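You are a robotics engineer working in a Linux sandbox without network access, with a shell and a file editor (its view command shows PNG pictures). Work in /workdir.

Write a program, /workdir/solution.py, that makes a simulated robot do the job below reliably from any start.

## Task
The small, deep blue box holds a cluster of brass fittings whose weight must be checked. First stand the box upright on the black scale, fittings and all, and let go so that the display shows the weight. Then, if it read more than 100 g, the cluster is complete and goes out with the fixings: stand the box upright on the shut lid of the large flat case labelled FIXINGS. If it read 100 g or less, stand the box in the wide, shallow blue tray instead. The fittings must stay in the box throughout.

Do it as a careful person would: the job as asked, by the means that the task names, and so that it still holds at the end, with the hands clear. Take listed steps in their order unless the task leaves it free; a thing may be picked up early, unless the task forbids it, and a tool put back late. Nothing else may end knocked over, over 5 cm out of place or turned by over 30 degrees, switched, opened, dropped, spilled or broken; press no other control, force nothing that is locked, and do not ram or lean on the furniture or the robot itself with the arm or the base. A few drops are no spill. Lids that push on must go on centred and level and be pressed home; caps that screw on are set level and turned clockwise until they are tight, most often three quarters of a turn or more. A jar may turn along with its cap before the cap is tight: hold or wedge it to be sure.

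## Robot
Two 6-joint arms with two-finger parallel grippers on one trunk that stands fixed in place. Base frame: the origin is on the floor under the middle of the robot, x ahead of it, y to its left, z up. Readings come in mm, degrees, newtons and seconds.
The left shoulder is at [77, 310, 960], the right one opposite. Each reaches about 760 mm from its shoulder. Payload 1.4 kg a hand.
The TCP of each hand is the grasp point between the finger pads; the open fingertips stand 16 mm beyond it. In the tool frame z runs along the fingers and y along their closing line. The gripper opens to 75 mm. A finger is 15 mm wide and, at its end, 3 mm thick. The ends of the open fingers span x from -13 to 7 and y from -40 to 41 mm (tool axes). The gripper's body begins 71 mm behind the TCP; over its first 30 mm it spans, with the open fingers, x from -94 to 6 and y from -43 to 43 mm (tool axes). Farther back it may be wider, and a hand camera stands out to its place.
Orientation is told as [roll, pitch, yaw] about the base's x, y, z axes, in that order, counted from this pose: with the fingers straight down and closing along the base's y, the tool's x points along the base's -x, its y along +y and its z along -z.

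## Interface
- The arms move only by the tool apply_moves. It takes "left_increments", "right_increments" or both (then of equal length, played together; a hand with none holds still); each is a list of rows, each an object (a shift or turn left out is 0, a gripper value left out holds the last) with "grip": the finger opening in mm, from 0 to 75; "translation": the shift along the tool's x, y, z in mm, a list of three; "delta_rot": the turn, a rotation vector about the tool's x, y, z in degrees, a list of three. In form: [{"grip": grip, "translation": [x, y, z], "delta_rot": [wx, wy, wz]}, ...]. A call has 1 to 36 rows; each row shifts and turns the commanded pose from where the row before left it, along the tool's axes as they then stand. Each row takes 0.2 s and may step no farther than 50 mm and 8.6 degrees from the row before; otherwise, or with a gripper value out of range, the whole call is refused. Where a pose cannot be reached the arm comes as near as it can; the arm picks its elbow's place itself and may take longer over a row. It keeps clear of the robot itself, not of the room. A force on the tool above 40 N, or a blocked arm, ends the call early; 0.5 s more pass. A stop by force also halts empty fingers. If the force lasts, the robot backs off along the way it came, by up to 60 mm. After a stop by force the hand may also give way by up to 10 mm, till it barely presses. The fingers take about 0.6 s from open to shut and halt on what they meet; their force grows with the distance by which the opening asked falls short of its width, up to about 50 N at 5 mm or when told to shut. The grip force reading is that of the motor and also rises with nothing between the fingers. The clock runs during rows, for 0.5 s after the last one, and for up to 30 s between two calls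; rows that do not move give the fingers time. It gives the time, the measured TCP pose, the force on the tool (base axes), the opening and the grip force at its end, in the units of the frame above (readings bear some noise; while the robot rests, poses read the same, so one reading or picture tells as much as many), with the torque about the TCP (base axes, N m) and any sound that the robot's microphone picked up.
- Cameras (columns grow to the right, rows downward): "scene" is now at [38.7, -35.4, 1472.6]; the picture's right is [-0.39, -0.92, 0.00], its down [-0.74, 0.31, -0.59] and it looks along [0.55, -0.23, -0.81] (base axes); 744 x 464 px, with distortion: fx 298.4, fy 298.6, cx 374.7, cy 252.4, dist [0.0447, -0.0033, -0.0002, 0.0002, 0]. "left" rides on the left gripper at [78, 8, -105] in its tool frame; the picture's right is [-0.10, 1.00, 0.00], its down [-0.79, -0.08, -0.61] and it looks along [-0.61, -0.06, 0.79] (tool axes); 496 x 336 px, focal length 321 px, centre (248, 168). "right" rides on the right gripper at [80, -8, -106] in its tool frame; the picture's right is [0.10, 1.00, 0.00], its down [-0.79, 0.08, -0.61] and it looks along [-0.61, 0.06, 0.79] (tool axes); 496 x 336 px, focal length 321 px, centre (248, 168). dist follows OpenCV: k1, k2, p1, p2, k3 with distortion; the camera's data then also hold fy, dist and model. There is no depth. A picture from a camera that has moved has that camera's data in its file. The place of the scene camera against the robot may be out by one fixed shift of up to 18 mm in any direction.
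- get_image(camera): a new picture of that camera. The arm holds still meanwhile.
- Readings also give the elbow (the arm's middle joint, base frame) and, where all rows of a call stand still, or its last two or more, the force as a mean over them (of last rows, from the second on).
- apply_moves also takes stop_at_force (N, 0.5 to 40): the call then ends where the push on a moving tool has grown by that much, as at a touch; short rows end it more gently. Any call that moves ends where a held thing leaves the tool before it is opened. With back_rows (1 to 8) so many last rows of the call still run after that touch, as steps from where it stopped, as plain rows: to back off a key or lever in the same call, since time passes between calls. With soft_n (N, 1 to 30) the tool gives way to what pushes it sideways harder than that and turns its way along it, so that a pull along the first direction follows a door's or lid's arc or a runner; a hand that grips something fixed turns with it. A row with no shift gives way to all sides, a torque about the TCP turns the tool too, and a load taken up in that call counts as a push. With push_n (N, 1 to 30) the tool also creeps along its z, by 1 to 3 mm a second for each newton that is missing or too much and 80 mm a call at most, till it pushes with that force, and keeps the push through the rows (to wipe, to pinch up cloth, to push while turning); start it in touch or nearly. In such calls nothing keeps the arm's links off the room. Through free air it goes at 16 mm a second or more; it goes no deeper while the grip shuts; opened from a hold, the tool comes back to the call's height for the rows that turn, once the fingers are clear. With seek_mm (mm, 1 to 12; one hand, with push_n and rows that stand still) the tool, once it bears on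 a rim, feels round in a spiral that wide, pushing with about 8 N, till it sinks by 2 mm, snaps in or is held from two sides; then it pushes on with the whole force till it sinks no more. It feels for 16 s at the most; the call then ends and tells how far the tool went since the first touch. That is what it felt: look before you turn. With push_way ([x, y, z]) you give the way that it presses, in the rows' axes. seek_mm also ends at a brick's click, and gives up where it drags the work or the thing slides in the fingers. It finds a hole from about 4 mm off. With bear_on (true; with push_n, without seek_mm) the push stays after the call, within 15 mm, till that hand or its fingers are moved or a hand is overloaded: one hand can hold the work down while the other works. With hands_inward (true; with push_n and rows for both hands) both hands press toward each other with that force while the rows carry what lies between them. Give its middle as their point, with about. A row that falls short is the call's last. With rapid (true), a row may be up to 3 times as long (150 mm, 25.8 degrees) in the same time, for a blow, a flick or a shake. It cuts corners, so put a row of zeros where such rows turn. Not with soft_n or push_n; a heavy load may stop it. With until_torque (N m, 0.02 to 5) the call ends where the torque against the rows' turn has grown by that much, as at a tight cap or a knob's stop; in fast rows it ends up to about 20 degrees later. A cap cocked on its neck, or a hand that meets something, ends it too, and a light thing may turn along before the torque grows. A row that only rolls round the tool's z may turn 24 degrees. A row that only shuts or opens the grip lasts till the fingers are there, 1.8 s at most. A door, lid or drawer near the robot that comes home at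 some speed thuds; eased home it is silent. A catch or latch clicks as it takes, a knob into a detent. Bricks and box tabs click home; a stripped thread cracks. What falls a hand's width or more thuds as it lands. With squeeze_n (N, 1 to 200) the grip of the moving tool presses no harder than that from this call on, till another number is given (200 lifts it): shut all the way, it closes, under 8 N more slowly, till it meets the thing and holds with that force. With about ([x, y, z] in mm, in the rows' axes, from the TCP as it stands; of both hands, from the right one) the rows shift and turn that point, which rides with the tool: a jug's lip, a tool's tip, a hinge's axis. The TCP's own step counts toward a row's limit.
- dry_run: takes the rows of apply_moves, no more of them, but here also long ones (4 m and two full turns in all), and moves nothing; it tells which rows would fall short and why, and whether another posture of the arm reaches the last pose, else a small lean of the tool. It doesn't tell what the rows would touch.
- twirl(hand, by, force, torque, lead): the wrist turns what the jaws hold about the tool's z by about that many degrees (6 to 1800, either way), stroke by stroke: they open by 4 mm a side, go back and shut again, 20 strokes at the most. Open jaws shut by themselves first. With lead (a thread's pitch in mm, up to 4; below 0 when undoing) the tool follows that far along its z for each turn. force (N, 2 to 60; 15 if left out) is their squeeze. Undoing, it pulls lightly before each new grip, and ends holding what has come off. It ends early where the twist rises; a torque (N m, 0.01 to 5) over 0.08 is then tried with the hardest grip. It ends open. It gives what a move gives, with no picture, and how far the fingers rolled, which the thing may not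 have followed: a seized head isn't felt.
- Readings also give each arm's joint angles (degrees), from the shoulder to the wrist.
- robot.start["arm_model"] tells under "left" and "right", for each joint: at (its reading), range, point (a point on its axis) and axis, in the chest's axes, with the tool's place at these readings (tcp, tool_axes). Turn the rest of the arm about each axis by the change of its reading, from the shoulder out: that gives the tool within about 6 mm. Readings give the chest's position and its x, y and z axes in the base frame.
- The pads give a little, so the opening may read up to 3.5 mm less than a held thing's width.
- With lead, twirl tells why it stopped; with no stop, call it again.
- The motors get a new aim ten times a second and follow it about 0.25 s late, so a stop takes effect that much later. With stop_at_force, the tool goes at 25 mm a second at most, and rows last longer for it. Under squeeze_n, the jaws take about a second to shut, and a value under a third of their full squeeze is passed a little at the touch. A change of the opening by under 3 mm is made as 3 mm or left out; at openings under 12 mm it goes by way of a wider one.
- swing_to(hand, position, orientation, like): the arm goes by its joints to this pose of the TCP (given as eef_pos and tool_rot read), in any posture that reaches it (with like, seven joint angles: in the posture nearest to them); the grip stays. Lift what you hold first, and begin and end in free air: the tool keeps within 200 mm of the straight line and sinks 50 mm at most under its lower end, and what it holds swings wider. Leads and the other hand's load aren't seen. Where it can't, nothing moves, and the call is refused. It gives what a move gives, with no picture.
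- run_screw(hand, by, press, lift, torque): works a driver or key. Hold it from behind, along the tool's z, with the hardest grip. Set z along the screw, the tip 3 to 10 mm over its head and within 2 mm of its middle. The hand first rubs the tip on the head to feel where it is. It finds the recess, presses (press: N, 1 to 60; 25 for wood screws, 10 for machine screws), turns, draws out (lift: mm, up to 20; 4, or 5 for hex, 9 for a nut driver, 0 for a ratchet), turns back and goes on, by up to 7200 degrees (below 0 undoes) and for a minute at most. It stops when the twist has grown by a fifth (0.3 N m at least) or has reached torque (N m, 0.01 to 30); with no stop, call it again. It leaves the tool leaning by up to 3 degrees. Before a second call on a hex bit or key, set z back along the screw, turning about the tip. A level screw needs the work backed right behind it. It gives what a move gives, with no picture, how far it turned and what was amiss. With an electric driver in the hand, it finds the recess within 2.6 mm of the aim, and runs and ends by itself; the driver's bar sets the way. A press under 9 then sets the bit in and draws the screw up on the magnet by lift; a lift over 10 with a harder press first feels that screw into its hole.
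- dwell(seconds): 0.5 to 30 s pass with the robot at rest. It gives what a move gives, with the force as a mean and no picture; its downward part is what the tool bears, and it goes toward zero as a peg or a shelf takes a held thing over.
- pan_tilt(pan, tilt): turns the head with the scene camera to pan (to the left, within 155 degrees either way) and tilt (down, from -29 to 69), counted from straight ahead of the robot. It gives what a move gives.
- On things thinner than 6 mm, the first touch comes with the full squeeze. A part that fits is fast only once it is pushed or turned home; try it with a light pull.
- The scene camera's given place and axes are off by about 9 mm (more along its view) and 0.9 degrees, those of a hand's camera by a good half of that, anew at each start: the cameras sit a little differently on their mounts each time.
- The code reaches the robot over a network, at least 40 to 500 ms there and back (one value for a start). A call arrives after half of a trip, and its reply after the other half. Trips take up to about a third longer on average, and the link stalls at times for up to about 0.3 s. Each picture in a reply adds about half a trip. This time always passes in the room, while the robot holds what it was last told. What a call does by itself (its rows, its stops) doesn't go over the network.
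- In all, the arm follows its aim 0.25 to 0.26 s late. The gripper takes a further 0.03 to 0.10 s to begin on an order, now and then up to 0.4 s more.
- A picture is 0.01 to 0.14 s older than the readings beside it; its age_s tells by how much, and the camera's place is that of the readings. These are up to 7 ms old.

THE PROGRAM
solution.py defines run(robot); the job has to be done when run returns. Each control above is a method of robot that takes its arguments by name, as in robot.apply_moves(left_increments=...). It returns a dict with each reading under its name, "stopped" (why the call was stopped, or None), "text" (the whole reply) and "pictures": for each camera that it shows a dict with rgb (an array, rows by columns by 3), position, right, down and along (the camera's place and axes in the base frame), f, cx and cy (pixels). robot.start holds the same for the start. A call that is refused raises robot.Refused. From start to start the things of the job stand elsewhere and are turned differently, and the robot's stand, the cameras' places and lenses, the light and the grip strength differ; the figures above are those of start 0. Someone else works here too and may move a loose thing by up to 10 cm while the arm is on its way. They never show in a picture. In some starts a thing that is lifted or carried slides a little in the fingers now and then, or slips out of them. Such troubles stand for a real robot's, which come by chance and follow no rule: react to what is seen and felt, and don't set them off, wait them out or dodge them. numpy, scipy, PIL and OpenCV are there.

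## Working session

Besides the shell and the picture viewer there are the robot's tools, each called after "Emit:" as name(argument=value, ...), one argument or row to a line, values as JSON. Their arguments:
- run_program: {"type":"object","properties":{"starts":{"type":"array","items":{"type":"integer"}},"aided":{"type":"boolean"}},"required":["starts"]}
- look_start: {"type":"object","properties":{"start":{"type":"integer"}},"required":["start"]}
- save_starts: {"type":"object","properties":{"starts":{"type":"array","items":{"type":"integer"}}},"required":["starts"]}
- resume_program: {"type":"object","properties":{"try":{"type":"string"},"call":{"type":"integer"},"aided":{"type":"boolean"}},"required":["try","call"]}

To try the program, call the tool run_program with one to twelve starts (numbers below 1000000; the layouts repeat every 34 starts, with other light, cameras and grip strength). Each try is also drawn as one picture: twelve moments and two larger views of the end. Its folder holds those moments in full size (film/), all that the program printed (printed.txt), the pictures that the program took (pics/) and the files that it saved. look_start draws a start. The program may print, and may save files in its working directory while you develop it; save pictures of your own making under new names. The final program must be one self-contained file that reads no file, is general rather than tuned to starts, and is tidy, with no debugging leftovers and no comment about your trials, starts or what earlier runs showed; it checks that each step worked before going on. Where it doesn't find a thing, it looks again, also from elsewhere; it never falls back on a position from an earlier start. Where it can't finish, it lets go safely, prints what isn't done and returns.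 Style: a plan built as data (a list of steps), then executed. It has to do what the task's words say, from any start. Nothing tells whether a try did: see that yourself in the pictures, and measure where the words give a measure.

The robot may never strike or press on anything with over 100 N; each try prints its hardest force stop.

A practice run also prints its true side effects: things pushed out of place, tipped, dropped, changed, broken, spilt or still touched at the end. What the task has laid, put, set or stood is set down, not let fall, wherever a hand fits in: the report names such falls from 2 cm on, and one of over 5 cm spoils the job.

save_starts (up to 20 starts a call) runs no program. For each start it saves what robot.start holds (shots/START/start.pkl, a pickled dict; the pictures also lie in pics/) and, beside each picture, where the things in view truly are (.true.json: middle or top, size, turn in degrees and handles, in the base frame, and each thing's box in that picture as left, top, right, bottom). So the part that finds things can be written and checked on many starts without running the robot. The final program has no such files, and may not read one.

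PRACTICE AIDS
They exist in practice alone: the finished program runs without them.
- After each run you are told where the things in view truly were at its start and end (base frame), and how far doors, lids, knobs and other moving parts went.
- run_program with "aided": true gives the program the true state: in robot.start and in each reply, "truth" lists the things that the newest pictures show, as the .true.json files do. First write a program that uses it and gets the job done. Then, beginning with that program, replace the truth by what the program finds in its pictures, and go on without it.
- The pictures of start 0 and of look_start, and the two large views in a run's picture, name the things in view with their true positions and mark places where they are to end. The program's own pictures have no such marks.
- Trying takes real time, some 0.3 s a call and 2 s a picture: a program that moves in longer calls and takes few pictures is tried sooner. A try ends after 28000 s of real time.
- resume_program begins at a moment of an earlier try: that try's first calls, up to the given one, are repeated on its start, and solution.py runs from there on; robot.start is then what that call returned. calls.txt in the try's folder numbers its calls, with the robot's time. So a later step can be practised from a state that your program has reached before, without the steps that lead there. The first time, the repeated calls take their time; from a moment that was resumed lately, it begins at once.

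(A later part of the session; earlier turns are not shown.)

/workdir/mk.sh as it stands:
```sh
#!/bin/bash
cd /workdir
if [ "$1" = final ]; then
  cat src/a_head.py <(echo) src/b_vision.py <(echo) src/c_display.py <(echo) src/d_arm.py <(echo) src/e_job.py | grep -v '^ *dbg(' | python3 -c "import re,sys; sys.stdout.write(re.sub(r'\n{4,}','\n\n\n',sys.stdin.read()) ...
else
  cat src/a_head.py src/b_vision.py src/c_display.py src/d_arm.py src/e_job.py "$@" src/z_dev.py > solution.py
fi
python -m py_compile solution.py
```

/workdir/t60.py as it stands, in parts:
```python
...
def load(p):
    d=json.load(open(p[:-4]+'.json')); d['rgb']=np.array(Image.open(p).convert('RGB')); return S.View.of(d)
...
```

Emit:
run_program(
  starts=[212,254,255,243,260,269,257,247,266,242,250,271],
  aided=true,
)

```text
start 212: the program ran to its end; ended at 191 s after 121 calls; force stops 0; side effects: none; picture: runs/029_start212/film.png
truly, at the start (base frame, mm): junction box middle [516.0, 135.0, 770.0], turned 135.0 degrees; mixing scale middle [655.0, 252.0, 744.0], turned 132.0 degrees; organizer lid middle [575.0, -261.0, 799.0], turned to -0.0 degrees (shut 0.0, open 110.0); abrasive disc middle [308.0, -103.0, 766.0], turned 135.0 degrees; abrasive disc carton middle [290.0, -127.0, 750.0], turned -135.0 degrees; organizer latch middle [403.0, -191.0, 794.0], turned to -0.0 degrees (shut 0.0, open 70.0); masking tape roll middle [400.0, -11.0, 759.0], turned 135.0 degrees; brass elbow middle [495.0, 152.0, 746.0], turned 135.0 degrees; wire nut middle [442.0, -286.0, 751.0], turned -177.0 degrees; brass tee middle [527.0, 121.0, 746.0], turned 135.0 degrees; corner bracket middle [499.0, -230.0, 759.0], turned 149.0 degrees; corner bracket middle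 [541.0, -187.0, 759.0], turned 164.0 degrees; screw organizer middle [574.0, -263.0, 766.0], turned -135.0 degrees
truly, at the end (base frame, mm): junction box middle [565.0, -232.0, 845.0], turned -172.0 degrees; mixing scale middle [655.0, 252.0, 744.0], turned 132.0 degrees; organizer lid middle [575.0, -261.0, 799.0], turned to -0.0 degrees (shut 0.0, open 110.0); wire nut middle [442.0, -286.0, 751.0], turned -177.0 degrees
truly, parts that move: organizer lid turns from 0 (shut) to 110 (open) degrees: -0 at the start, -0 to -0 on the way, -0 at the end; organizer latch turns from 0 (shut) to 70 (open) degrees: -0 at the start, -0 to -0 on the way, -0 at the end; mixing scale tare button slides from 0 (shut) to 2 (open) mm: -0 at the start, -0 to -0 on the way, -0 at the end
The scale reads 130 g.
Done.

start 254: the program ran to its end; ended at 169 s after 131 calls; force stops 0; side effects: none; picture: runs/029_start254/film.png
truly, at the start (base frame, mm): junction box middle [586.0, 135.0, 770.0], turned 135.0 degrees; mixing scale middle [754.0, 218.0, 744.0], turned 32.0 degrees; organizer lid middle [645.0, -261.0, 799.0], turned to -0.0 degrees (shut 0.0, open 110.0); abrasive disc middle [378.0, -103.0, 766.0], turned 135.0 degrees; abrasive disc carton middle [361.0, -127.0, 750.0], turned -135.0 degrees; organizer latch middle [474.0, -191.0, 794.0], turned to -0.0 degrees (shut 0.0, open 70.0); masking tape roll middle [470.0, -11.0, 759.0], turned 135.0 degrees; corner bracket middle [569.0, -230.0, 759.0], turned 149.0 degrees; corner bracket middle [612.0, -187.0, 759.0], turned 164.0 degrees
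truly, at the end (base frame, mm): junction box middle [635.0, -238.0, 845.0], turned -172.0 degrees; mixing scale middle [754.0, 218.0, 744.0], turned 32.0 degrees; organizer lid middle [645.0, -261.0, 799.0], turned to -0.0 degrees (shut 0.0, open 110.0)
truly, parts that move: organizer lid turns from 0 (shut) to 110 (open) degrees: -0 at the start, -0 to -0 on the way, -0 at the end; organizer latch turns from 0 (shut) to 70 (open) degrees: -0 at the start, -0 to -0 on the way, -0 at the end; mixing scale tare button slides from 0 (shut) to 2 (open) mm: -0 at the start, -0 to -0 on the way, -0 at the end
The scale reads 130 g.
Done.

start 255: the program ran to its end; ended at 171 s after 132 calls; force stops 0; side effects: none; picture: runs/029_start255/film.png
truly, at the start (base frame, mm): junction box middle [586.0, 135.0, 770.0], turned 135.0 degrees; mixing scale middle [721.0, 276.0, 744.0], turned -136.0 degrees; organizer lid middle [645.0, -261.0, 799.0], turned to -0.0 degrees (shut 0.0, open 110.0); abrasive disc middle [378.0, -103.0, 766.0], turned 135.0 degrees; abrasive disc carton middle [361.0, -127.0, 750.0], turned -135.0 degrees; organizer latch middle [474.0, -191.0, 794.0], turned to -0.0 degrees (shut 0.0, open 70.0); masking tape roll middle [470.0, -11.0, 759.0], turned 135.0 degrees; wire nut middle [513.0, -286.0, 751.0], turned -177.0 degrees; brass tee middle [598.0, 121.0, 746.0], turned 135.0 degrees; corner bracket middle [569.0, -230.0, 759.0], turned 149.0 degrees; mixing scale tare button middle [621.0, 300.0, 754.0], slid to -0.0 (shut 0.0, open 2.0)
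truly, at the end (base frame, mm): junction box middle [634.0, -237.0, 845.0], turned -175.0 degrees; mixing scale middle [721.0, 276.0, 744.0], turned -136.0 degrees; organizer lid middle [645.0, -261.0, 799.0], turned to -0.0 degrees (shut 0.0, open 110.0)
truly, parts that move: organizer lid turns from 0 (shut) to 110 (open) degrees: -0 at the start, -0 to -0 on the way, -0 at the end; organizer latch turns from 0 (shut) to 70 (open) degrees: -0 at the start, -0 to -0 on the way, -0 at the end; mixing scale tare button slides from 0 (shut) to 2 (open) mm: -0 at the start, -0 to -0 on the way, -0 at the end
The scale reads 130 g.
Done.

start 243: the program ran to its end; ended at 173 s after 128 calls; force stops 0; side effects: none; picture: runs/029_start243/film.png
truly, at the start (base frame, mm): junction box middle [551.0, 99.0, 770.0], turned 135.0 degrees; mixing scale middle [676.0, 197.0, 744.0], turned 38.0 degrees; organizer lid middle [610.0, -297.0, 799.0], turned to -0.0 degrees (shut 0.0, open 110.0); abrasive disc middle [343.0, -138.0, 766.0], turned 135.0 degrees; abrasive disc carton middle [325.0, -163.0, 750.0], turned -135.0 degrees; organizer latch middle [439.0, -227.0, 794.0], turned to -0.0 degrees (shut 0.0, open 70.0); masking tape roll middle [435.0, -46.0, 759.0], turned 135.0 degrees; wire nut middle [477.0, -322.0, 751.0], turned -177.0 degrees; corner bracket middle [534.0, -265.0, 759.0], turned 149.0 degrees; corner bracket middle [576.0, -223.0, 759.0], turned 164.0 degrees; brass tee middle [562.0, 86.0, 746.0], turned 135.0 degrees; driver bit middle [633.0, -166.0, 742.0], turned 135.0 degrees; screw organizer middle [609.0, -298.0, 766.0], turned -135.0 degrees; driver bit middle [675.0, -123.0, 742.0], turned 135.0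 degrees
truly, at the end (base frame, mm): junction box middle [604.0, -273.0, 845.0], turned -178.0 degrees; mixing scale middle [676.0, 197.0, 744.0], turned 38.0 degrees; organizer lid middle [610.0, -297.0, 799.0], turned to -0.0 degrees (shut 0.0, open 110.0); wire nut middle [477.0, -322.0, 751.0], turned -177.0 degrees
truly, parts that move: organizer lid turns from 0 (shut) to 110 (open) degrees: -0 at the start, -0 to -0 on the way, -0 at the end; organizer latch turns from 0 (shut) to 70 (open) degrees: -0 at the start, -0 to -0 on the way, -0 at the end; mixing scale tare button slides from 0 (shut) to 2 (open) mm: -0 at the start, -0 to -0 on the way, -0 at the end
The scale reads 130 g.
Done.

start 260: the program ran to its end; ended at 164 s after 124 calls; force stops 0; side effects: none; picture: runs/029_start260/film.png
truly, at the start (base frame, mm): junction box middle [551.0, 99.0, 770.0], turned 135.0 degrees; mixing scale middle [675.0, 165.0, 744.0], turned -136.0 degrees; organizer lid middle [610.0, -297.0, 799.0], turned to -0.0 degrees (shut 0.0, open 110.0); abrasive disc middle [343.0, -138.0, 766.0], turned 135.0 degrees; abrasive disc carton middle [325.0, -163.0, 750.0], turned -135.0 degrees; organizer latch middle [439.0, -227.0, 794.0], turned to -0.0 degrees (shut 0.0, open 70.0); masking tape roll middle [435.0, -46.0, 759.0], turned 135.0 degrees; wire nut middle [477.0, -322.0, 751.0], turned -177.0 degrees; brass tee middle [562.0, 86.0, 746.0], turned 135.0 degrees; mixing scale tare button middle [575.0, 188.0, 754.0], slid to -0.0 (shut 0.0, open 2.0); corner bracket middle [576.0, -223.0, 759.0], turned 164.0 degrees; screw organizer middle [609.0, -298.0, 766.0], turned -135.0 degrees
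truly, at the end (base frame, mm): junction box middle [606.0, -269.0, 845.0], turned -177.0 degrees; mixing scale middle [675.0, 165.0, 744.0], turned -136.0 degrees; organizer lid middle [610.0, -297.0, 799.0], turned to -0.0 degrees (shut 0.0, open 110.0); wire nut middle [477.0, -322.0, 751.0], turned -177.0 degrees
truly, parts that move: organizer lid turns from 0 (shut) to 110 (open) degrees: -0 at the start, -0 to -0 on the way, -0 at the end; organizer latch turns from 0 (shut) to 70 (open) degrees: -0 at the start, -0 to -0 on the way, -0 at the end; mixing scale tare button slides from 0 (shut) to 2 (open) mm: -0 at the start, -0 to -0 on the way, -0 at the end
The scale reads 130 g.
Done.

start 269: the program ran to its end; ended at 192 s after 132 calls; force stops 0; side effects: none; picture: runs/029_start269/film.png
truly, at the start (base frame, mm): junction box middle [516.0, 64.0, 770.0], turned 135.0 degrees; mixing scale middle [640.0, 159.0, 744.0], turned 28.0 degrees; organizer lid middle [575.0, -332.0, 799.0], turned to -0.0 degrees (shut 0.0, open 110.0); organizer latch middle [403.0, -262.0, 794.0], turned to -0.0 degrees (shut 0.0, open 70.0); abrasive disc middle [308.0, -173.0, 766.0], turned 135.0 degrees; abrasive disc carton middle [290.0, -198.0, 750.0], turned -135.0 degrees; masking tape roll middle [400.0, -81.0, 759.0], turned 135.0 degrees; wire nut middle [442.0, -357.0, 751.0], turned -177.0 degrees; corner bracket middle [499.0, -301.0, 759.0], turned 149.0 degrees; corner bracket middle [541.0, -258.0, 759.0], turned 164.0 degrees; driver bit middle [597.0, -201.0, 742.0], turned 135.0 degrees; screw organizer middle [574.0, -334.0, 766.0], turned -135.0 degrees; driver bit middle [640.0, -159.0, 742.0], turned 135.0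 degrees; brass tee middle [527.0, 51.0, 746.0], turned 135.0 degrees; brass elbow middle [495.0, 81.0, 746.0], turned 135.0 degrees; wire nut middle [555.0, -470.0, 751.0], turned 140.0 degrees
truly, at the end (base frame, mm): junction box middle [560.0, -312.0, 845.0], turned 178.0 degrees; mixing scale middle [640.0, 159.0, 744.0], turned 28.0 degrees; organizer lid middle [575.0, -332.0, 799.0], turned to -0.0 degrees (shut 0.0, open 110.0); wire nut middle [442.0, -357.0, 751.0], turned -177.0 degrees; organizer latch middle [403.0, -262.0, 794.0], turned to -0.0 degrees (shut 0.0, open 70.0); wire nut middle [555.0, -470.0, 751.0], turned 140.0 degrees; abrasive disc carton middle [290.0, -198.0, 750.0], turned -135.0 degrees
truly, parts that move: organizer lid turns from 0 (shut) to 110 (open) degrees: -0 at the start, -0 to -0 on the way, -0 at the end; organizer latch turns from 0 (shut) to 70 (open) degrees: -0 at the start, -0 to -0 on the way, -0 at the end; mixing scale tare button slides from 0 (shut) to 2 (open) mm: -0 at the start, -0 to -0 on the way, -0 at the end
The scale reads 130 g.
Done.

start 257: the program ran to its end; ended at 258 s after 153 calls; force stops 0; side effects: none; picture: runs/029_start257/film.png
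truly, at the start (base frame, mm): junction box middle [516.0, 64.0, 770.0], turned 135.0 degrees; mixing scale middle [682.0, 127.0, 744.0], turned 63.0 degrees; organizer lid middle [575.0, -332.0, 799.0], turned to -0.0 degrees (shut 0.0, open 110.0); abrasive disc middle [308.0, -173.0, 766.0], turned 135.0 degrees; abrasive disc carton middle [290.0, -198.0, 750.0], turned -135.0 degrees; organizer latch middle [403.0, -262.0, 794.0], turned to -0.0 degrees (shut 0.0, open 70.0); masking tape roll middle [400.0, -81.0, 759.0], turned 135.0 degrees; brass elbow middle [495.0, 81.0, 746.0], turned 135.0 degrees; brass tee middle [527.0, 51.0, 746.0], turned 135.0 degrees; wire nut middle [442.0, -357.0, 751.0], turned -177.0 degrees; corner bracket middle [499.0, -301.0, 759.0], turned 149.0 degrees; driver bit middle [597.0, -201.0, 742.0], turned 135.0 degrees; screw organizer middle [574.0, -334.0, 766.0], turned -135.0 degrees; driver bit middle [640.0, -159.0, 742.0], turned 135.0 degrees
truly, at the end (base frame, mm): junction box middle [550.0, -312.0, 845.0], turned -180.0 degrees; mixing scale middle [682.0, 127.0, 744.0], turned 63.0 degrees; organizer lid middle [575.0, -332.0, 799.0], turned to -0.0 degrees (shut 0.0, open 110.0); wire nut middle [442.0, -357.0, 751.0], turned -177.0 degrees; organizer latch middle [403.0, -262.0, 794.0], turned to -0.0 degrees (shut 0.0, open 70.0); wire nut middle [555.0, -470.0, 751.0], turned 140.0 degrees
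truly, parts that move: organizer lid turns from 0 (shut) to 110 (open) degrees: -0 at the start, -0 to -0 on the way, -0 at the end; organizer latch turns from 0 (shut) to 70 (open) degrees: -0 at the start, -0 to -0 on the way, -0 at the end; mixing scale tare button slides from 0 (shut) to 2 (open) mm: -0 at the start, -0 to -0 on the way, -0 at the end
The scale reads 130 g.
Setback: the right arm was stopped: stopped in row 3 (right hand): the held thing left the tool; the commanded pose is now the measured one.
Done.

start 247: the program ran to its end; ended at 214 s after 168 calls; force stops 0; side effects: none; picture: runs/029_start247/film.png
truly, at the start (base frame, mm): junction box middle [551.0, 99.0, 770.0], turned 135.0 degrees; mixing scale middle [687.0, 196.0, 744.0], turned -51.0 degrees; organizer lid middle [610.0, -297.0, 799.0], turned to -0.0 degrees (shut 0.0, open 110.0); abrasive disc middle [343.0, -138.0, 766.0], turned 135.0 degrees; abrasive disc carton middle [325.0, -163.0, 750.0], turned -135.0 degrees; organizer latch middle [439.0, -227.0, 794.0], turned to -0.0 degrees (shut 0.0, open 70.0); masking tape roll middle [435.0, -46.0, 759.0], turned 135.0 degrees; wire nut middle [477.0, -322.0, 751.0], turned -177.0 degrees; corner bracket middle [534.0, -265.0, 759.0], turned 149.0 degrees; brass tee middle [562.0, 86.0, 746.0], turned 135.0 degrees; screw organizer middle [609.0, -298.0, 766.0], turned -135.0 degrees
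truly, at the end (base frame, mm): junction box middle [594.0, -281.0, 845.0], turned -176.0 degrees; mixing scale middle [687.0, 196.0, 744.0], turned -51.0 degrees; organizer lid middle [610.0, -297.0, 799.0], turned to -0.0 degrees (shut 0.0, open 110.0); wire nut middle [477.0, -322.0, 751.0], turned -177.0 degrees
truly, parts that move: organizer lid turns from 0 (shut) to 110 (open) degrees: -0 at the start, -0 to -0 on the way, -0 at the end; organizer latch turns from 0 (shut) to 70 (open) degrees: -0 at the start, -0 to -0 on the way, -0 at the end; mixing scale tare button slides from 0 (shut) to 2 (open) mm: -0 at the start, -0 to -0 on the way, -0 at the end
Setback: the box has slid too far in the fingers.
The scale reads 130 g.
Done.

start 266: the program ran to its end; ended at 179 s after 132 calls; force stops 0; side effects: none; picture: runs/029_start266/film.png
truly, at the start (base frame, mm): junction box middle [551.0, 99.0, 770.0], turned 135.0 degrees; mixing scale middle [728.0, 192.0, 744.0], turned 46.0 degrees; organizer lid middle [610.0, -297.0, 799.0], turned to -0.0 degrees (shut 0.0, open 110.0); abrasive disc middle [343.0, -138.0, 766.0], turned 135.0 degrees; abrasive disc carton middle [325.0, -163.0, 750.0], turned -135.0 degrees; masking tape roll middle [435.0, -46.0, 759.0], turned 135.0 degrees; organizer latch middle [439.0, -227.0, 794.0], turned to -0.0 degrees (shut 0.0, open 70.0); wire nut middle [477.0, -322.0, 751.0], turned -177.0 degrees; brass tee middle [562.0, 86.0, 746.0], turned 135.0 degrees
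truly, at the end (base frame, mm): junction box middle [604.0, -274.0, 845.0], turned -179.0 degrees; mixing scale middle [728.0, 192.0, 744.0], turned 46.0 degrees; organizer lid middle [610.0, -297.0, 799.0], turned to -0.0 degrees (shut 0.0, open 110.0); wire nut middle [477.0, -322.0, 751.0], turned -177.0 degrees
truly, parts that move: organizer lid turns from 0 (shut) to 110 (open) degrees: -0 at the start, -0 to -0 on the way, -0 at the end; organizer latch turns from 0 (shut) to 70 (open) degrees: -0 at the start, -0 to -0 on the way, -0 at the end; mixing scale tare button slides from 0 (shut) to 2 (open) mm: -0 at the start, -0 to -0 on the way, -0 at the end
The scale reads 130 g.
Done.

start 242: the program ran to its end; ended at 208 s after 129 calls; force stops 0; side effects: none; picture: runs/029_start242/film.png
truly, at the start (base frame, mm): junction box middle [551.0, 170.0, 770.0], turned 135.0 degrees; mixing scale middle [703.0, 246.0, 744.0], turned -131.0 degrees; organizer lid middle [610.0, -226.0, 799.0], turned to -0.0 degrees (shut 0.0, open 110.0); abrasive disc middle [343.0, -67.0, 766.0], turned 135.0 degrees; abrasive disc carton middle [325.0, -92.0, 750.0], turned -135.0 degrees; organizer latch middle [439.0, -156.0, 794.0], turned to -0.0 degrees (shut 0.0, open 70.0); masking tape roll middle [435.0, 25.0, 759.0], turned 135.0 degrees; brass tee middle [562.0, 157.0, 746.0], turned 135.0 degrees; mixing scale tare button middle [602.0, 262.0, 754.0], slid to -0.0 (shut 0.0, open 2.0); corner bracket middle [576.0, -152.0, 759.0], turned 164.0 degrees
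truly, at the end (base frame, mm): junction box middle [609.0, -199.0, 845.0], turned -170.0 degrees; mixing scale middle [703.0, 246.0, 744.0], turned -131.0 degrees; organizer lid middle [610.0, -226.0, 799.0], turned to -0.0 degrees (shut 0.0, open 110.0)
truly, parts that move: organizer lid turns from 0 (shut) to 110 (open) degrees: -0 at the start, -0 to -0 on the way, -0 at the end; organizer latch turns from 0 (shut) to 70 (open) degrees: -0 at the start, -0 to -0 on the way, -0 at the end; mixing scale tare button slides from 0 (shut) to 2 (open) mm: -0 at the start, -0 to -0 on the way, -0 at the end
The scale reads 130 g.
Done.

start 250: the program ran to its end; ended at 166 s after 133 calls; force stops 0; side effects: none; picture: runs/029_start250/film.png
truly, at the start (base frame, mm): junction box middle [516.0, 135.0, 770.0], turned 135.0 degrees; mixing scale middle [675.0, 200.0, 744.0], turned 50.0 degrees; organizer lid middle [575.0, -261.0, 799.0], turned to -0.0 degrees (shut 0.0, open 110.0); abrasive disc middle [308.0, -103.0, 766.0], turned 135.0 degrees; organizer latch middle [403.0, -191.0, 794.0], turned to -0.0 degrees (shut 0.0, open 70.0); abrasive disc carton middle [290.0, -127.0, 750.0], turned -135.0 degrees; masking tape roll middle [400.0, -11.0, 759.0], turned 135.0 degrees; brass tee middle [527.0, 121.0, 746.0], turned 135.0 degrees; wire nut middle [442.0, -286.0, 751.0], turned -177.0 degrees; corner bracket middle [499.0, -230.0, 759.0], turned 149.0 degrees; corner bracket middle [541.0, -187.0, 759.0], turned 164.0 degrees; driver bit middle [597.0, -130.0, 742.0], turned 135.0 degrees; screw organizer middle [574.0, -263.0, 766.0], turned -135.0 degrees; driver bit middle [640.0, -88.0, 742.0], turned 135.0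 degrees; wire nut middle [555.0, -400.0, 751.0], turned 140.0 degrees
truly, at the end (base frame, mm): junction box middle [562.0, -241.0, 845.0], turned -174.0 degrees; mixing scale middle [675.0, 200.0, 744.0], turned 50.0 degrees; organizer lid middle [575.0, -261.0, 799.0], turned to -0.0 degrees (shut 0.0, open 110.0); wire nut middle [442.0, -286.0, 751.0], turned -177.0 degrees
truly, parts that move: organizer lid turns from 0 (shut) to 110 (open) degrees: -0 at the start, -0 to -0 on the way, -0 at the end; organizer latch turns from 0 (shut) to 70 (open) degrees: -0 at the start, -0 to -0 on the way, -0 at the end; mixing scale tare button slides from 0 (shut) to 2 (open) mm: -0 at the start, -0 to -0 on the way, -0 at the end
The scale reads 130 g.
Done.

start 271: the program ran to its end; ended at 437 s after 272 calls; force stops 0; side effects: none; picture: runs/029_start271/film.png
truly, at the start (base frame, mm): junction box middle [516.0, 135.0, 770.0], turned 135.0 degrees; mixing scale middle [705.0, 196.0, 744.0], turned -42.0 degrees; organizer lid middle [575.0, -261.0, 799.0], turned to -0.0 degrees (shut 0.0, open 110.0); organizer latch middle [403.0, -191.0, 794.0], turned to -0.0 degrees (shut 0.0, open 70.0); abrasive disc middle [308.0, -103.0, 766.0], turned 135.0 degrees; abrasive disc carton middle [290.0, -127.0, 750.0], turned -135.0 degrees; masking tape roll middle [400.0, -11.0, 759.0], turned 135.0 degrees; corner bracket middle [499.0, -230.0, 759.0], turned 149.0 degrees; corner bracket middle [541.0, -187.0, 759.0], turned 164.0 degrees; screw organizer middle [574.0, -263.0, 766.0], turned -135.0 degrees; driver bit middle [597.0, -130.0, 742.0], turned 135.0 degrees; driver bit middle [640.0, -88.0, 742.0], turned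 135.0 degrees; wire nut middle [555.0, -400.0, 751.0], turned 140.0 degrees; brass tee middle [527.0, 121.0, 746.0], turned 135.0 degrees; brass elbow middle [495.0, 152.0, 746.0], turned 135.0 degrees; corner bracket middle [612.0, -343.0, 759.0], turned 142.0 degrees
truly, at the end (base frame, mm): junction box middle [577.0, -228.0, 845.0], turned -174.0 degrees; mixing scale middle [705.0, 196.0, 744.0], turned -42.0 degrees; organizer lid middle [575.0, -261.0, 799.0], turned to -0.0 degrees (shut 0.0, open 110.0); wire nut middle [442.0, -286.0, 751.0], turned -177.0 degrees; wire nut middle [555.0, -400.0, 751.0], turned 140.0 degrees; organizer latch middle [403.0, -191.0, 794.0], turned to -0.0 degrees (shut 0.0, open 70.0)
truly, parts that move: organizer lid turns from 0 (shut) to 110 (open) degrees: -0 at the start, -0 to -0 on the way, -0 at the end; organizer latch turns from 0 (shut) to 70 (open) degrees: -0 at the start, -0 to -0 on the way, -0 at the end; mixing scale tare button slides from 0 (shut) to 2 (open) mm: -0 at the start, -0 to -0 on the way, -0 at the end
The scale reads 130 g.
Setback: the left arm was stopped: stopped in row 5 (left hand): the held thing left the tool; the commanded pose is now the measured one.
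Setback: the box has slid too far in the fingers.
Setback: the box has slid too far in the fingers.
Setback: the left arm was stopped: stopped in row 1 (left hand): the held thing left the tool; the commanded pose is now the measured one.
Setback: the box has slid too far in the fingers.
Setback: the box has slid too far in the fingers.
Done.
```

```bash
cd /workdir && python3 - <<'EOF'
import pickle,glob,numpy as np,re
rows=[]
for f in sorted(glob.glob('runs/029*/log.pkl')):
    log=pickle.load(open(f,'rb')); e=[]; margins=[]
    lid=[t for t in log[0][2]['truth'] if t['name']=='organizer lid']
    for i,(n,k,r) in enumerate(log):
        if n=='apply_moves':
            s='left' if 'left_increments' in k else 'right'; e.append(r[s+'_joint angles'][3])
        T={t['name']:t for t in r.get('truth',[])}
        if 'organizer lid' in T: lid=[T['organizer lid']]
        if n=='get_image' and log[i-1][0]=='pan_tilt' and 'junction box' in T and T['junction box']['centre'][2]>820:
            d=np.array(T['junction box']['centre'][:2])-lid[0]['centre'][:2]; c,s=np.cos(np.radians(-135)),np.sin(np.radians(-135))
            margins.append((round(c*d[0]+s*d[1]),round(-s*d[0]+c*d[1]),round(T['junction box']['centre'][2])))
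    mv=[l.split('move')[1].strip() for l in open(f[:-7]+'dbg.txt') if ' move ' in l]
    print(f[5:-8],'min elbow',np.sort(e)[:3],sorted(set(margins)),re.sub(r'\s+',' ',mv[-3]))
EOF
./mk.sh final && awk 'length>120' solution.py; grep -n "dbg\|truth\|^LIMIT_G\|open(" solution.py; python3 -m py_compile solution.py && diff solution_v5_final.py solution.py; md5sum solution.py; cp solution.py solution_v6_final.py
```

```text
029_start212 min elbow [47.2 48.9 50.2] [(-132, -93, 836), (-13, -28, 845)] (-118, -100) left [ 0. 0. 32.] 50 58
029_start242 min elbow [43.2 43.5 46.7] [(-128, -105, 836), (-18, -20, 845)] (-118, -100) left [ 0. 0. 32.] 55 60
029_start243 min elbow [39.7 41.5 43.2] [(-127, -114, 836), (-13, -21, 845)] (-118, -100) left [-12. 0. 39.] 55 97
029_start247 min elbow [36.9 37.  41.4] [(-106, -106, 836), (0, -23, 845)] (-118, -100) left [-12. 0. 32.] 60 87
029_start250 min elbow [43.  46.2 47.7] [(-119, -86, 836), (-5, -23, 845)] (-118, -100) left [-12. 0. 32.] 50 66
029_start254 min elbow [39.8 41.9 42.2] [(-111, -104, 836), (-9, -23, 845)] (-118, -100) left [-12. 0. 39.] 60 87
029_start255 min elbow [31.4 33.1 35.3] [(-127, -117, 839), (-9, -25, 845)] (-118, -100) left [-12. 0. 53.] 60 113
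029_start257 min elbow [39.5 40.5 42.4] [(-120, -100, 836), (4, -32, 845), (10, -37, 845)] (0, -30) right [ 0. 0. 32.] 36 53
029_start260 min elbow [38.5 42.4 42.6] [(-126, -103, 836), (-17, -23, 845)] (-118, -100) left [-12. 0. 46.] 60 95
029_start266 min elbow [42.4 42.8 44.7] [(-124, -97, 836), (-12, -21, 845)] (-118, -100) left [-12. 0. 32.] 60 70
029_start269 min elbow [36.7 38.5 42.6] [(-119, -107, 836), (-4, -25, 845)] (-118, -100) left [-12. 0. 53.] 60 114
029_start271 min elbow [39.8 42.2 43.9] [(-132, -97, 836), (-25, -22, 845)] (-118, -100) left [ 0. 0. 39.] 55 73
30:LIMIT_G = 100
573a574,577
> ELBOW = 2
> LEAST_BEND, EASY_BEND = 34.0, 45.0  # of the elbow: the straighter the arm, the more it sways
> 
> 
589c593
<         self.range[2, 0] = 34  # a straighter arm sways
---
>         self.range[ELBOW, 0] = LEAST_BEND
644,645c648,659
<     def reaches(self, *poses):
<         return all(self.kinematics.solve(self.as_read(pose)) is not None for pose in poses)
---
>     def strain(self, *poses):
>         """The cost of stretching the arm to these poses: 0 in easy reach, infinite out of reach."""
>         bend = EASY_BEND
>         for pose in poses:
>             angles = self.kinematics.solve(self.as_read(pose))
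>             if angles is None:
>                 return np.inf
>             bend = min(bend, angles[ELBOW])
>         return 0.15 * (EASY_BEND - bend) ** 2
> 
>     def reaches(self, pose):
>         return self.strain(pose) < 6
795c809
< GRIPS = sorted((0.4 * tilt + 0.05 * back ** 2 + 0.8 * height, tilt, back, height) for tilt, back, height in
---
> GRIPS = sorted((0.4 * tilt + 0.05 * back ** 2 + 1.2 * height, tilt, back, height) for tilt, back, height in
802a817,821
> def way_back(tool):
>     """The shift that takes the open fingers clear of the box."""
>     return 75 * UP - 35 * tool.axes[:, 2]
> 
> 
894,895c913,914
<     def can_lower(self, hand, tool, height):
<         """Whether the hand can come down to this pose from that much higher, its camera clear of what is below."""
---
>     def effort(self, hand, tool, height):
>         """The cost of coming down to this pose from that much higher and drawing back; the camera must stay clear."""
897,898c916,918
<         return (camera[2] > max(self.rim_near(camera, CAMERA_RADIUS) + 6, BENCH_Z + 12)
<                 and hand.reaches(tool.shifted(UP * height), tool))
---
>         if camera[2] <= max(self.rim_near(camera, CAMERA_RADIUS) + 6, BENCH_Z + 12):
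>             return np.inf
>         return hand.strain(tool.shifted(UP * height), tool, tool.shifted(way_back(tool)))
901c921
<         """The pose nearest the site's best spot at which this hand can stand the box, and how far short it is."""
---
>         """Where near the site's best spot this hand can stand the box, and the cost of falling short or stretching."""
906a927
>         best, least = None, np.inf
909,911c930,934
<             if site.has_room(place, goal, slack) and self.can_lower(hand, goal @ grasp, rise):
<                 return goal, short
<         return None, np.inf
---
>             if short < least and site.has_room(place, goal, slack):
>                 cost = short + self.effort(hand, goal @ grasp, rise)
>                 if cost < least:
>                     best, least = goal, cost
>         return best, least
918c941,943
<             if cost < least and self.can_lower(hand, box @ grasp, HOVER - height):
---
>             if cost < least:
>                 cost += self.effort(hand, box @ grasp, HOVER - height)
>             if cost < least:
920,921c945,946
<                 if cost < least:
<                     best, least = grasp, cost
---
>             if cost < least:
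>                 best, least = grasp, cost
1081c1106
<         self.hand.shift(75 * UP - 35 * self.hand.pose.axes[:, 2], speed=110)
---
>         self.hand.shift(way_back(self.hand.pose), speed=110)
284191aef669bf0a7677b8026a7aac4e  solution.py
```

```bash
cd /workdir && ./mk.sh && sed -i 's/^LIMIT_G = 100/LIMIT_G = 200/' solution.py && grep -n "^LIMIT_G" solution.py src/a_head.py
```

```text
solution.py:30:LIMIT_G = 200
src/a_head.py:30:LIMIT_G = 100
```

Emit:
run_program(
  starts=[272,273,292,284],
  aided=true,
)

```text
start 272: the program ran to its end; ended at 146 s after 113 calls; force stops 0; side effects: none; picture: runs/030_start272/film.png
truly, at the start (base frame, mm): junction box middle [480.0, 99.0, 770.0], turned 135.0 degrees; mixing scale middle [669.0, 151.0, 744.0], turned 120.0 degrees; organizer lid middle [539.0, -297.0, 799.0], turned to -0.0 degrees (shut 0.0, open 110.0); organizer latch middle [368.0, -227.0, 794.0], turned to -0.0 degrees (shut 0.0, open 70.0); abrasive disc middle [272.0, -138.0, 766.0], turned 135.0 degrees; abrasive disc carton middle [255.0, -163.0, 750.0], turned -135.0 degrees; masking tape roll middle [364.0, -46.0, 759.0], turned 135.0 degrees; wire nut middle [407.0, -322.0, 751.0], turned -177.0 degrees; corner bracket middle [463.0, -265.0, 759.0], turned 149.0 degrees; corner bracket middle [506.0, -223.0, 759.0], turned 164.0 degrees; driver bit middle [562.0, -166.0, 742.0], turned 135.0 degrees; screw organizer middle [539.0, -298.0, 766.0], turned -135.0 degrees; brass tee middle [492.0, 86.0, 746.0], turned 135.0 degrees; driver bit middle [604.0, -123.0, 742.0], turned 135.0 degrees; brass elbow middle [460.0, 117.0, 746.0], turned 135.0 degrees; wire nut middle [520.0, -435.0, 751.0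], turned 140.0 degrees
truly, at the end (base frame, mm): junction box middle [767.0, 357.0, 774.0], turned -174.0 degrees; mixing scale middle [669.0, 151.0, 744.0], turned 120.0 degrees; organizer lid middle [539.0, -297.0, 799.0], turned to -0.0 degrees (shut 0.0, open 110.0); wire nut middle [407.0, -322.0, 751.0], turned -177.0 degrees; wire nut middle [520.0, -435.0, 751.0], turned 140.0 degrees; organizer latch middle [368.0, -227.0, 794.0], turned to -0.0 degrees (shut 0.0, open 70.0)
truly, parts that move: organizer lid turns from 0 (shut) to 110 (open) degrees: -0 at the start, -0 to -0 on the way, -0 at the end; organizer latch turns from 0 (shut) to 70 (open) degrees: -0 at the start, -0 to -0 on the way, -0 at the end; mixing scale tare button slides from 0 (shut) to 2 (open) mm: -0 at the start, -0 to -0 on the way, -0 at the end
The scale reads 130 g.
Setback: the left arm was stopped: stopped in row 3 (left hand): the held thing left the tool; the commanded pose is now the measured one.
Done.

start 273: the program ran to its end; ended at 131 s after 96 calls; force stops 0; side effects: none; picture: runs/030_start273/film.png
truly, at the start (base frame, mm): junction box middle [480.0, 170.0, 770.0], turned 135.0 degrees; mixing scale middle [602.0, 291.0, 744.0], turned 70.0 degrees; organizer lid middle [539.0, -226.0, 799.0], turned to -0.0 degrees (shut 0.0, open 110.0); organizer latch middle [368.0, -156.0, 794.0], turned to -0.0 degrees (shut 0.0, open 70.0); abrasive disc middle [272.0, -67.0, 766.0], turned 135.0 degrees; abrasive disc carton middle [255.0, -92.0, 750.0], turned -135.0 degrees; masking tape roll middle [364.0, 25.0, 759.0], turned 135.0 degrees; brass elbow middle [460.0, 187.0, 746.0], turned 135.0 degrees; brass tee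 middle [492.0, 157.0, 746.0], turned 135.0 degrees; wire nut middle [407.0, -251.0, 751.0], turned -177.0 degrees; corner bracket middle [463.0, -194.0, 759.0], turned 149.0 degrees; corner bracket middle [506.0, -152.0, 759.0], turned 164.0 degrees; driver bit middle [562.0, -95.0, 742.0], turned 135.0 degrees; screw organizer middle [539.0, -228.0, 766.0], turned -135.0 degrees; driver bit middle [604.0, -53.0, 742.0], turned 135.0 degrees; wire nut middle [520.0, -364.0, 751.0], turned 140.0 degrees
truly, at the end (base frame, mm): junction box middle [765.0, 439.0, 774.0], turned -169.0 degrees; mixing scale middle [602.0, 291.0, 744.0], turned 70.0 degrees; organizer lid middle [539.0, -226.0, 799.0], turned to -0.0 degrees (shut 0.0, open 110.0)
truly, parts that move: organizer lid turns from 0 (shut) to 110 (open) degrees: -0 at the start, -0 to -0 on the way, -0 at the end; organizer latch turns from 0 (shut) to 70 (open) degrees: -0 at the start, -0 to -0 on the way, -0 at the end; mixing scale tare button slides from 0 (shut) to 2 (open) mm: -0 at the start, -0 to -0 on the way, -0 at the end
The scale reads 130 g.
Done.

start 292: the program ran to its end; ended at 113 s after 93 calls; force stops 0; side effects: none; picture: runs/030_start292/film.png
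truly, at the start (base frame, mm): junction box middle [480.0, 99.0, 770.0], turned 135.0 degrees; mixing scale middle [621.0, 175.0, 744.0], turned 134.0 degrees; organizer lid middle [539.0, -297.0, 799.0], turned to -0.0 degrees (shut 0.0, open 110.0); organizer latch middle [368.0, -227.0, 794.0], turned to -0.0 degrees (shut 0.0, open 70.0); abrasive disc middle [272.0, -138.0, 766.0], turned 135.0 degrees; abrasive disc carton middle [255.0, -163.0, 750.0], turned -135.0 degrees; masking tape roll middle [364.0, -46.0, 759.0], turned 135.0 degrees; wire nut middle [407.0, -322.0, 751.0], turned -177.0 degrees; corner bracket middle [463.0, -265.0, 759.0], turned 149.0 degrees; corner bracket middle [506.0, -223.0, 759.0], turned 164.0 degrees; driver bit middle [562.0, -166.0, 742.0], turned 135.0 degrees; screw organizer middle [539.0, -298.0, 766.0], turned -135.0 degrees; brass tee middle [492.0, 86.0, 746.0], turned 135.0 degrees; driver bit middle [604.0, -123.0, 742.0], turned 135.0 degrees; brass elbow middle [460.0, 117.0, 746.0], turned 135.0 degrees; wire nut middle [520.0, -435.0, 751.0], turned 140.0 degrees
truly, at the end (base frame, mm): junction box middle [776.0, 360.0, 774.0], turned -175.0 degrees; mixing scale middle [621.0, 175.0, 744.0], turned 134.0 degrees; organizer lid middle [539.0, -297.0, 799.0], turned to -0.0 degrees (shut 0.0, open 110.0); wire nut middle [407.0, -322.0, 751.0], turned -177.0 degrees; organizer latch middle [368.0, -227.0, 794.0], turned to -0.0 degrees (shut 0.0, open 70.0); wire nut middle [520.0, -435.0, 751.0], turned 140.0 degrees
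truly, parts that move: organizer lid turns from 0 (shut) to 110 (open) degrees: -0 at the start, -0 to -0 on the way, -0 at the end; organizer latch turns from 0 (shut) to 70 (open) degrees: -0 at the start, -0 to -0 on the way, -0 at the end; mixing scale tare button slides from 0 (shut) to 2 (open) mm: -0 at the start, -0 to -0 on the way, -0 at the end
The scale reads 130 g.
Done.

start 284: the program ran to its end; ended at 138 s after 82 calls; force stops 0; side effects: none; picture: runs/030_start284/film.png
truly, at the start (base frame, mm): junction box middle [516.0, 135.0, 770.0], turned 135.0 degrees; mixing scale middle [675.0, 200.0, 744.0], turned 50.0 degrees; organizer lid middle [575.0, -261.0, 799.0], turned to -0.0 degrees (shut 0.0, open 110.0); abrasive disc middle [308.0, -103.0, 766.0], turned 135.0 degrees; organizer latch middle [403.0, -191.0, 794.0], turned to -0.0 degrees (shut 0.0, open 70.0); abrasive disc carton middle [290.0, -127.0, 750.0], turned -135.0 degrees; masking tape roll middle [400.0, -11.0, 759.0], turned 135.0 degrees; wire nut middle [442.0, -286.0, 751.0], turned -177.0 degrees; corner bracket middle [541.0, -187.0, 759.0], turned 164.0 degrees; screw organizer middle [574.0, -263.0, 766.0], turned -135.0 degrees; brass tee middle [527.0, 121.0, 746.0], turned 135.0 degrees; brass elbow middle [495.0, 152.0, 746.0], turned 135.0 degrees; driver bit middle [640.0, -88.0, 742.0], turned 135.0 degrees; wire nut middle [555.0, -400.0, 751.0], turned 140.0 degrees
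truly, at the end (base frame, mm): junction box middle [666.0, 209.0, 788.0], turned 173.0 degrees; mixing scale middle [675.0, 200.0, 744.0], turned 50.0 degrees; organizer lid middle [575.0, -261.0, 799.0], turned to -0.0 degrees (shut 0.0, open 110.0); wire nut middle [442.0, -286.0, 751.0], turned -177.0 degrees
truly, parts that move: organizer lid turns from 0 (shut) to 110 (open) degrees: -0 at the start, -0 to -0 on the way, -0 at the end; organizer latch turns from 0 (shut) to 70 (open) degrees: -0 at the start, -0 to -0 on the way, -0 at the end; mixing scale tare button slides from 0 (shut) to 2 (open) mm: -0 at the start, -0 to -0 on the way, -0 at the end
The scale reads 130 g.
Setback: the way from the box to the tray is out of reach.
Setback: the way from the box to the tray is out of reach.
Setback: the way from the box to the tray is out of reach.
Setback: the way from the box to the tray is out of reach.
Setback: the way from the box to the tray is out of reach.
Setback: the way from the box to the tray is out of reach.
Setback: the way from the box to the tray is out of reach.
Setback: the way from the box to the tray is out of reach.
Setback: the way from the box to the tray is out of reach.
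Setback: the way from the box to the tray is out of reach.
Setback: the way from the box to the tray is out of reach.
Setback: the way from the box to the tray is out of reach.
Setback: the way from the box to the tray is out of reach.
Setback: the way from the box to the tray is out of reach.
Setback: the way from the box to the tray is out of reach.
Stopped: it went amiss at every attempt. Not done: stand the box in the tray
```

```bash
cd /workdir && ./mk.sh final && md5sum solution.py solution_v6_final.py && grep -n "dbg\|truth\|^LIMIT_G\|open(" solution.py
```

```text
284191aef669bf0a7677b8026a7aac4e  solution.py
284191aef669bf0a7677b8026a7aac4e  solution_v6_final.py
30:LIMIT_G = 100
```

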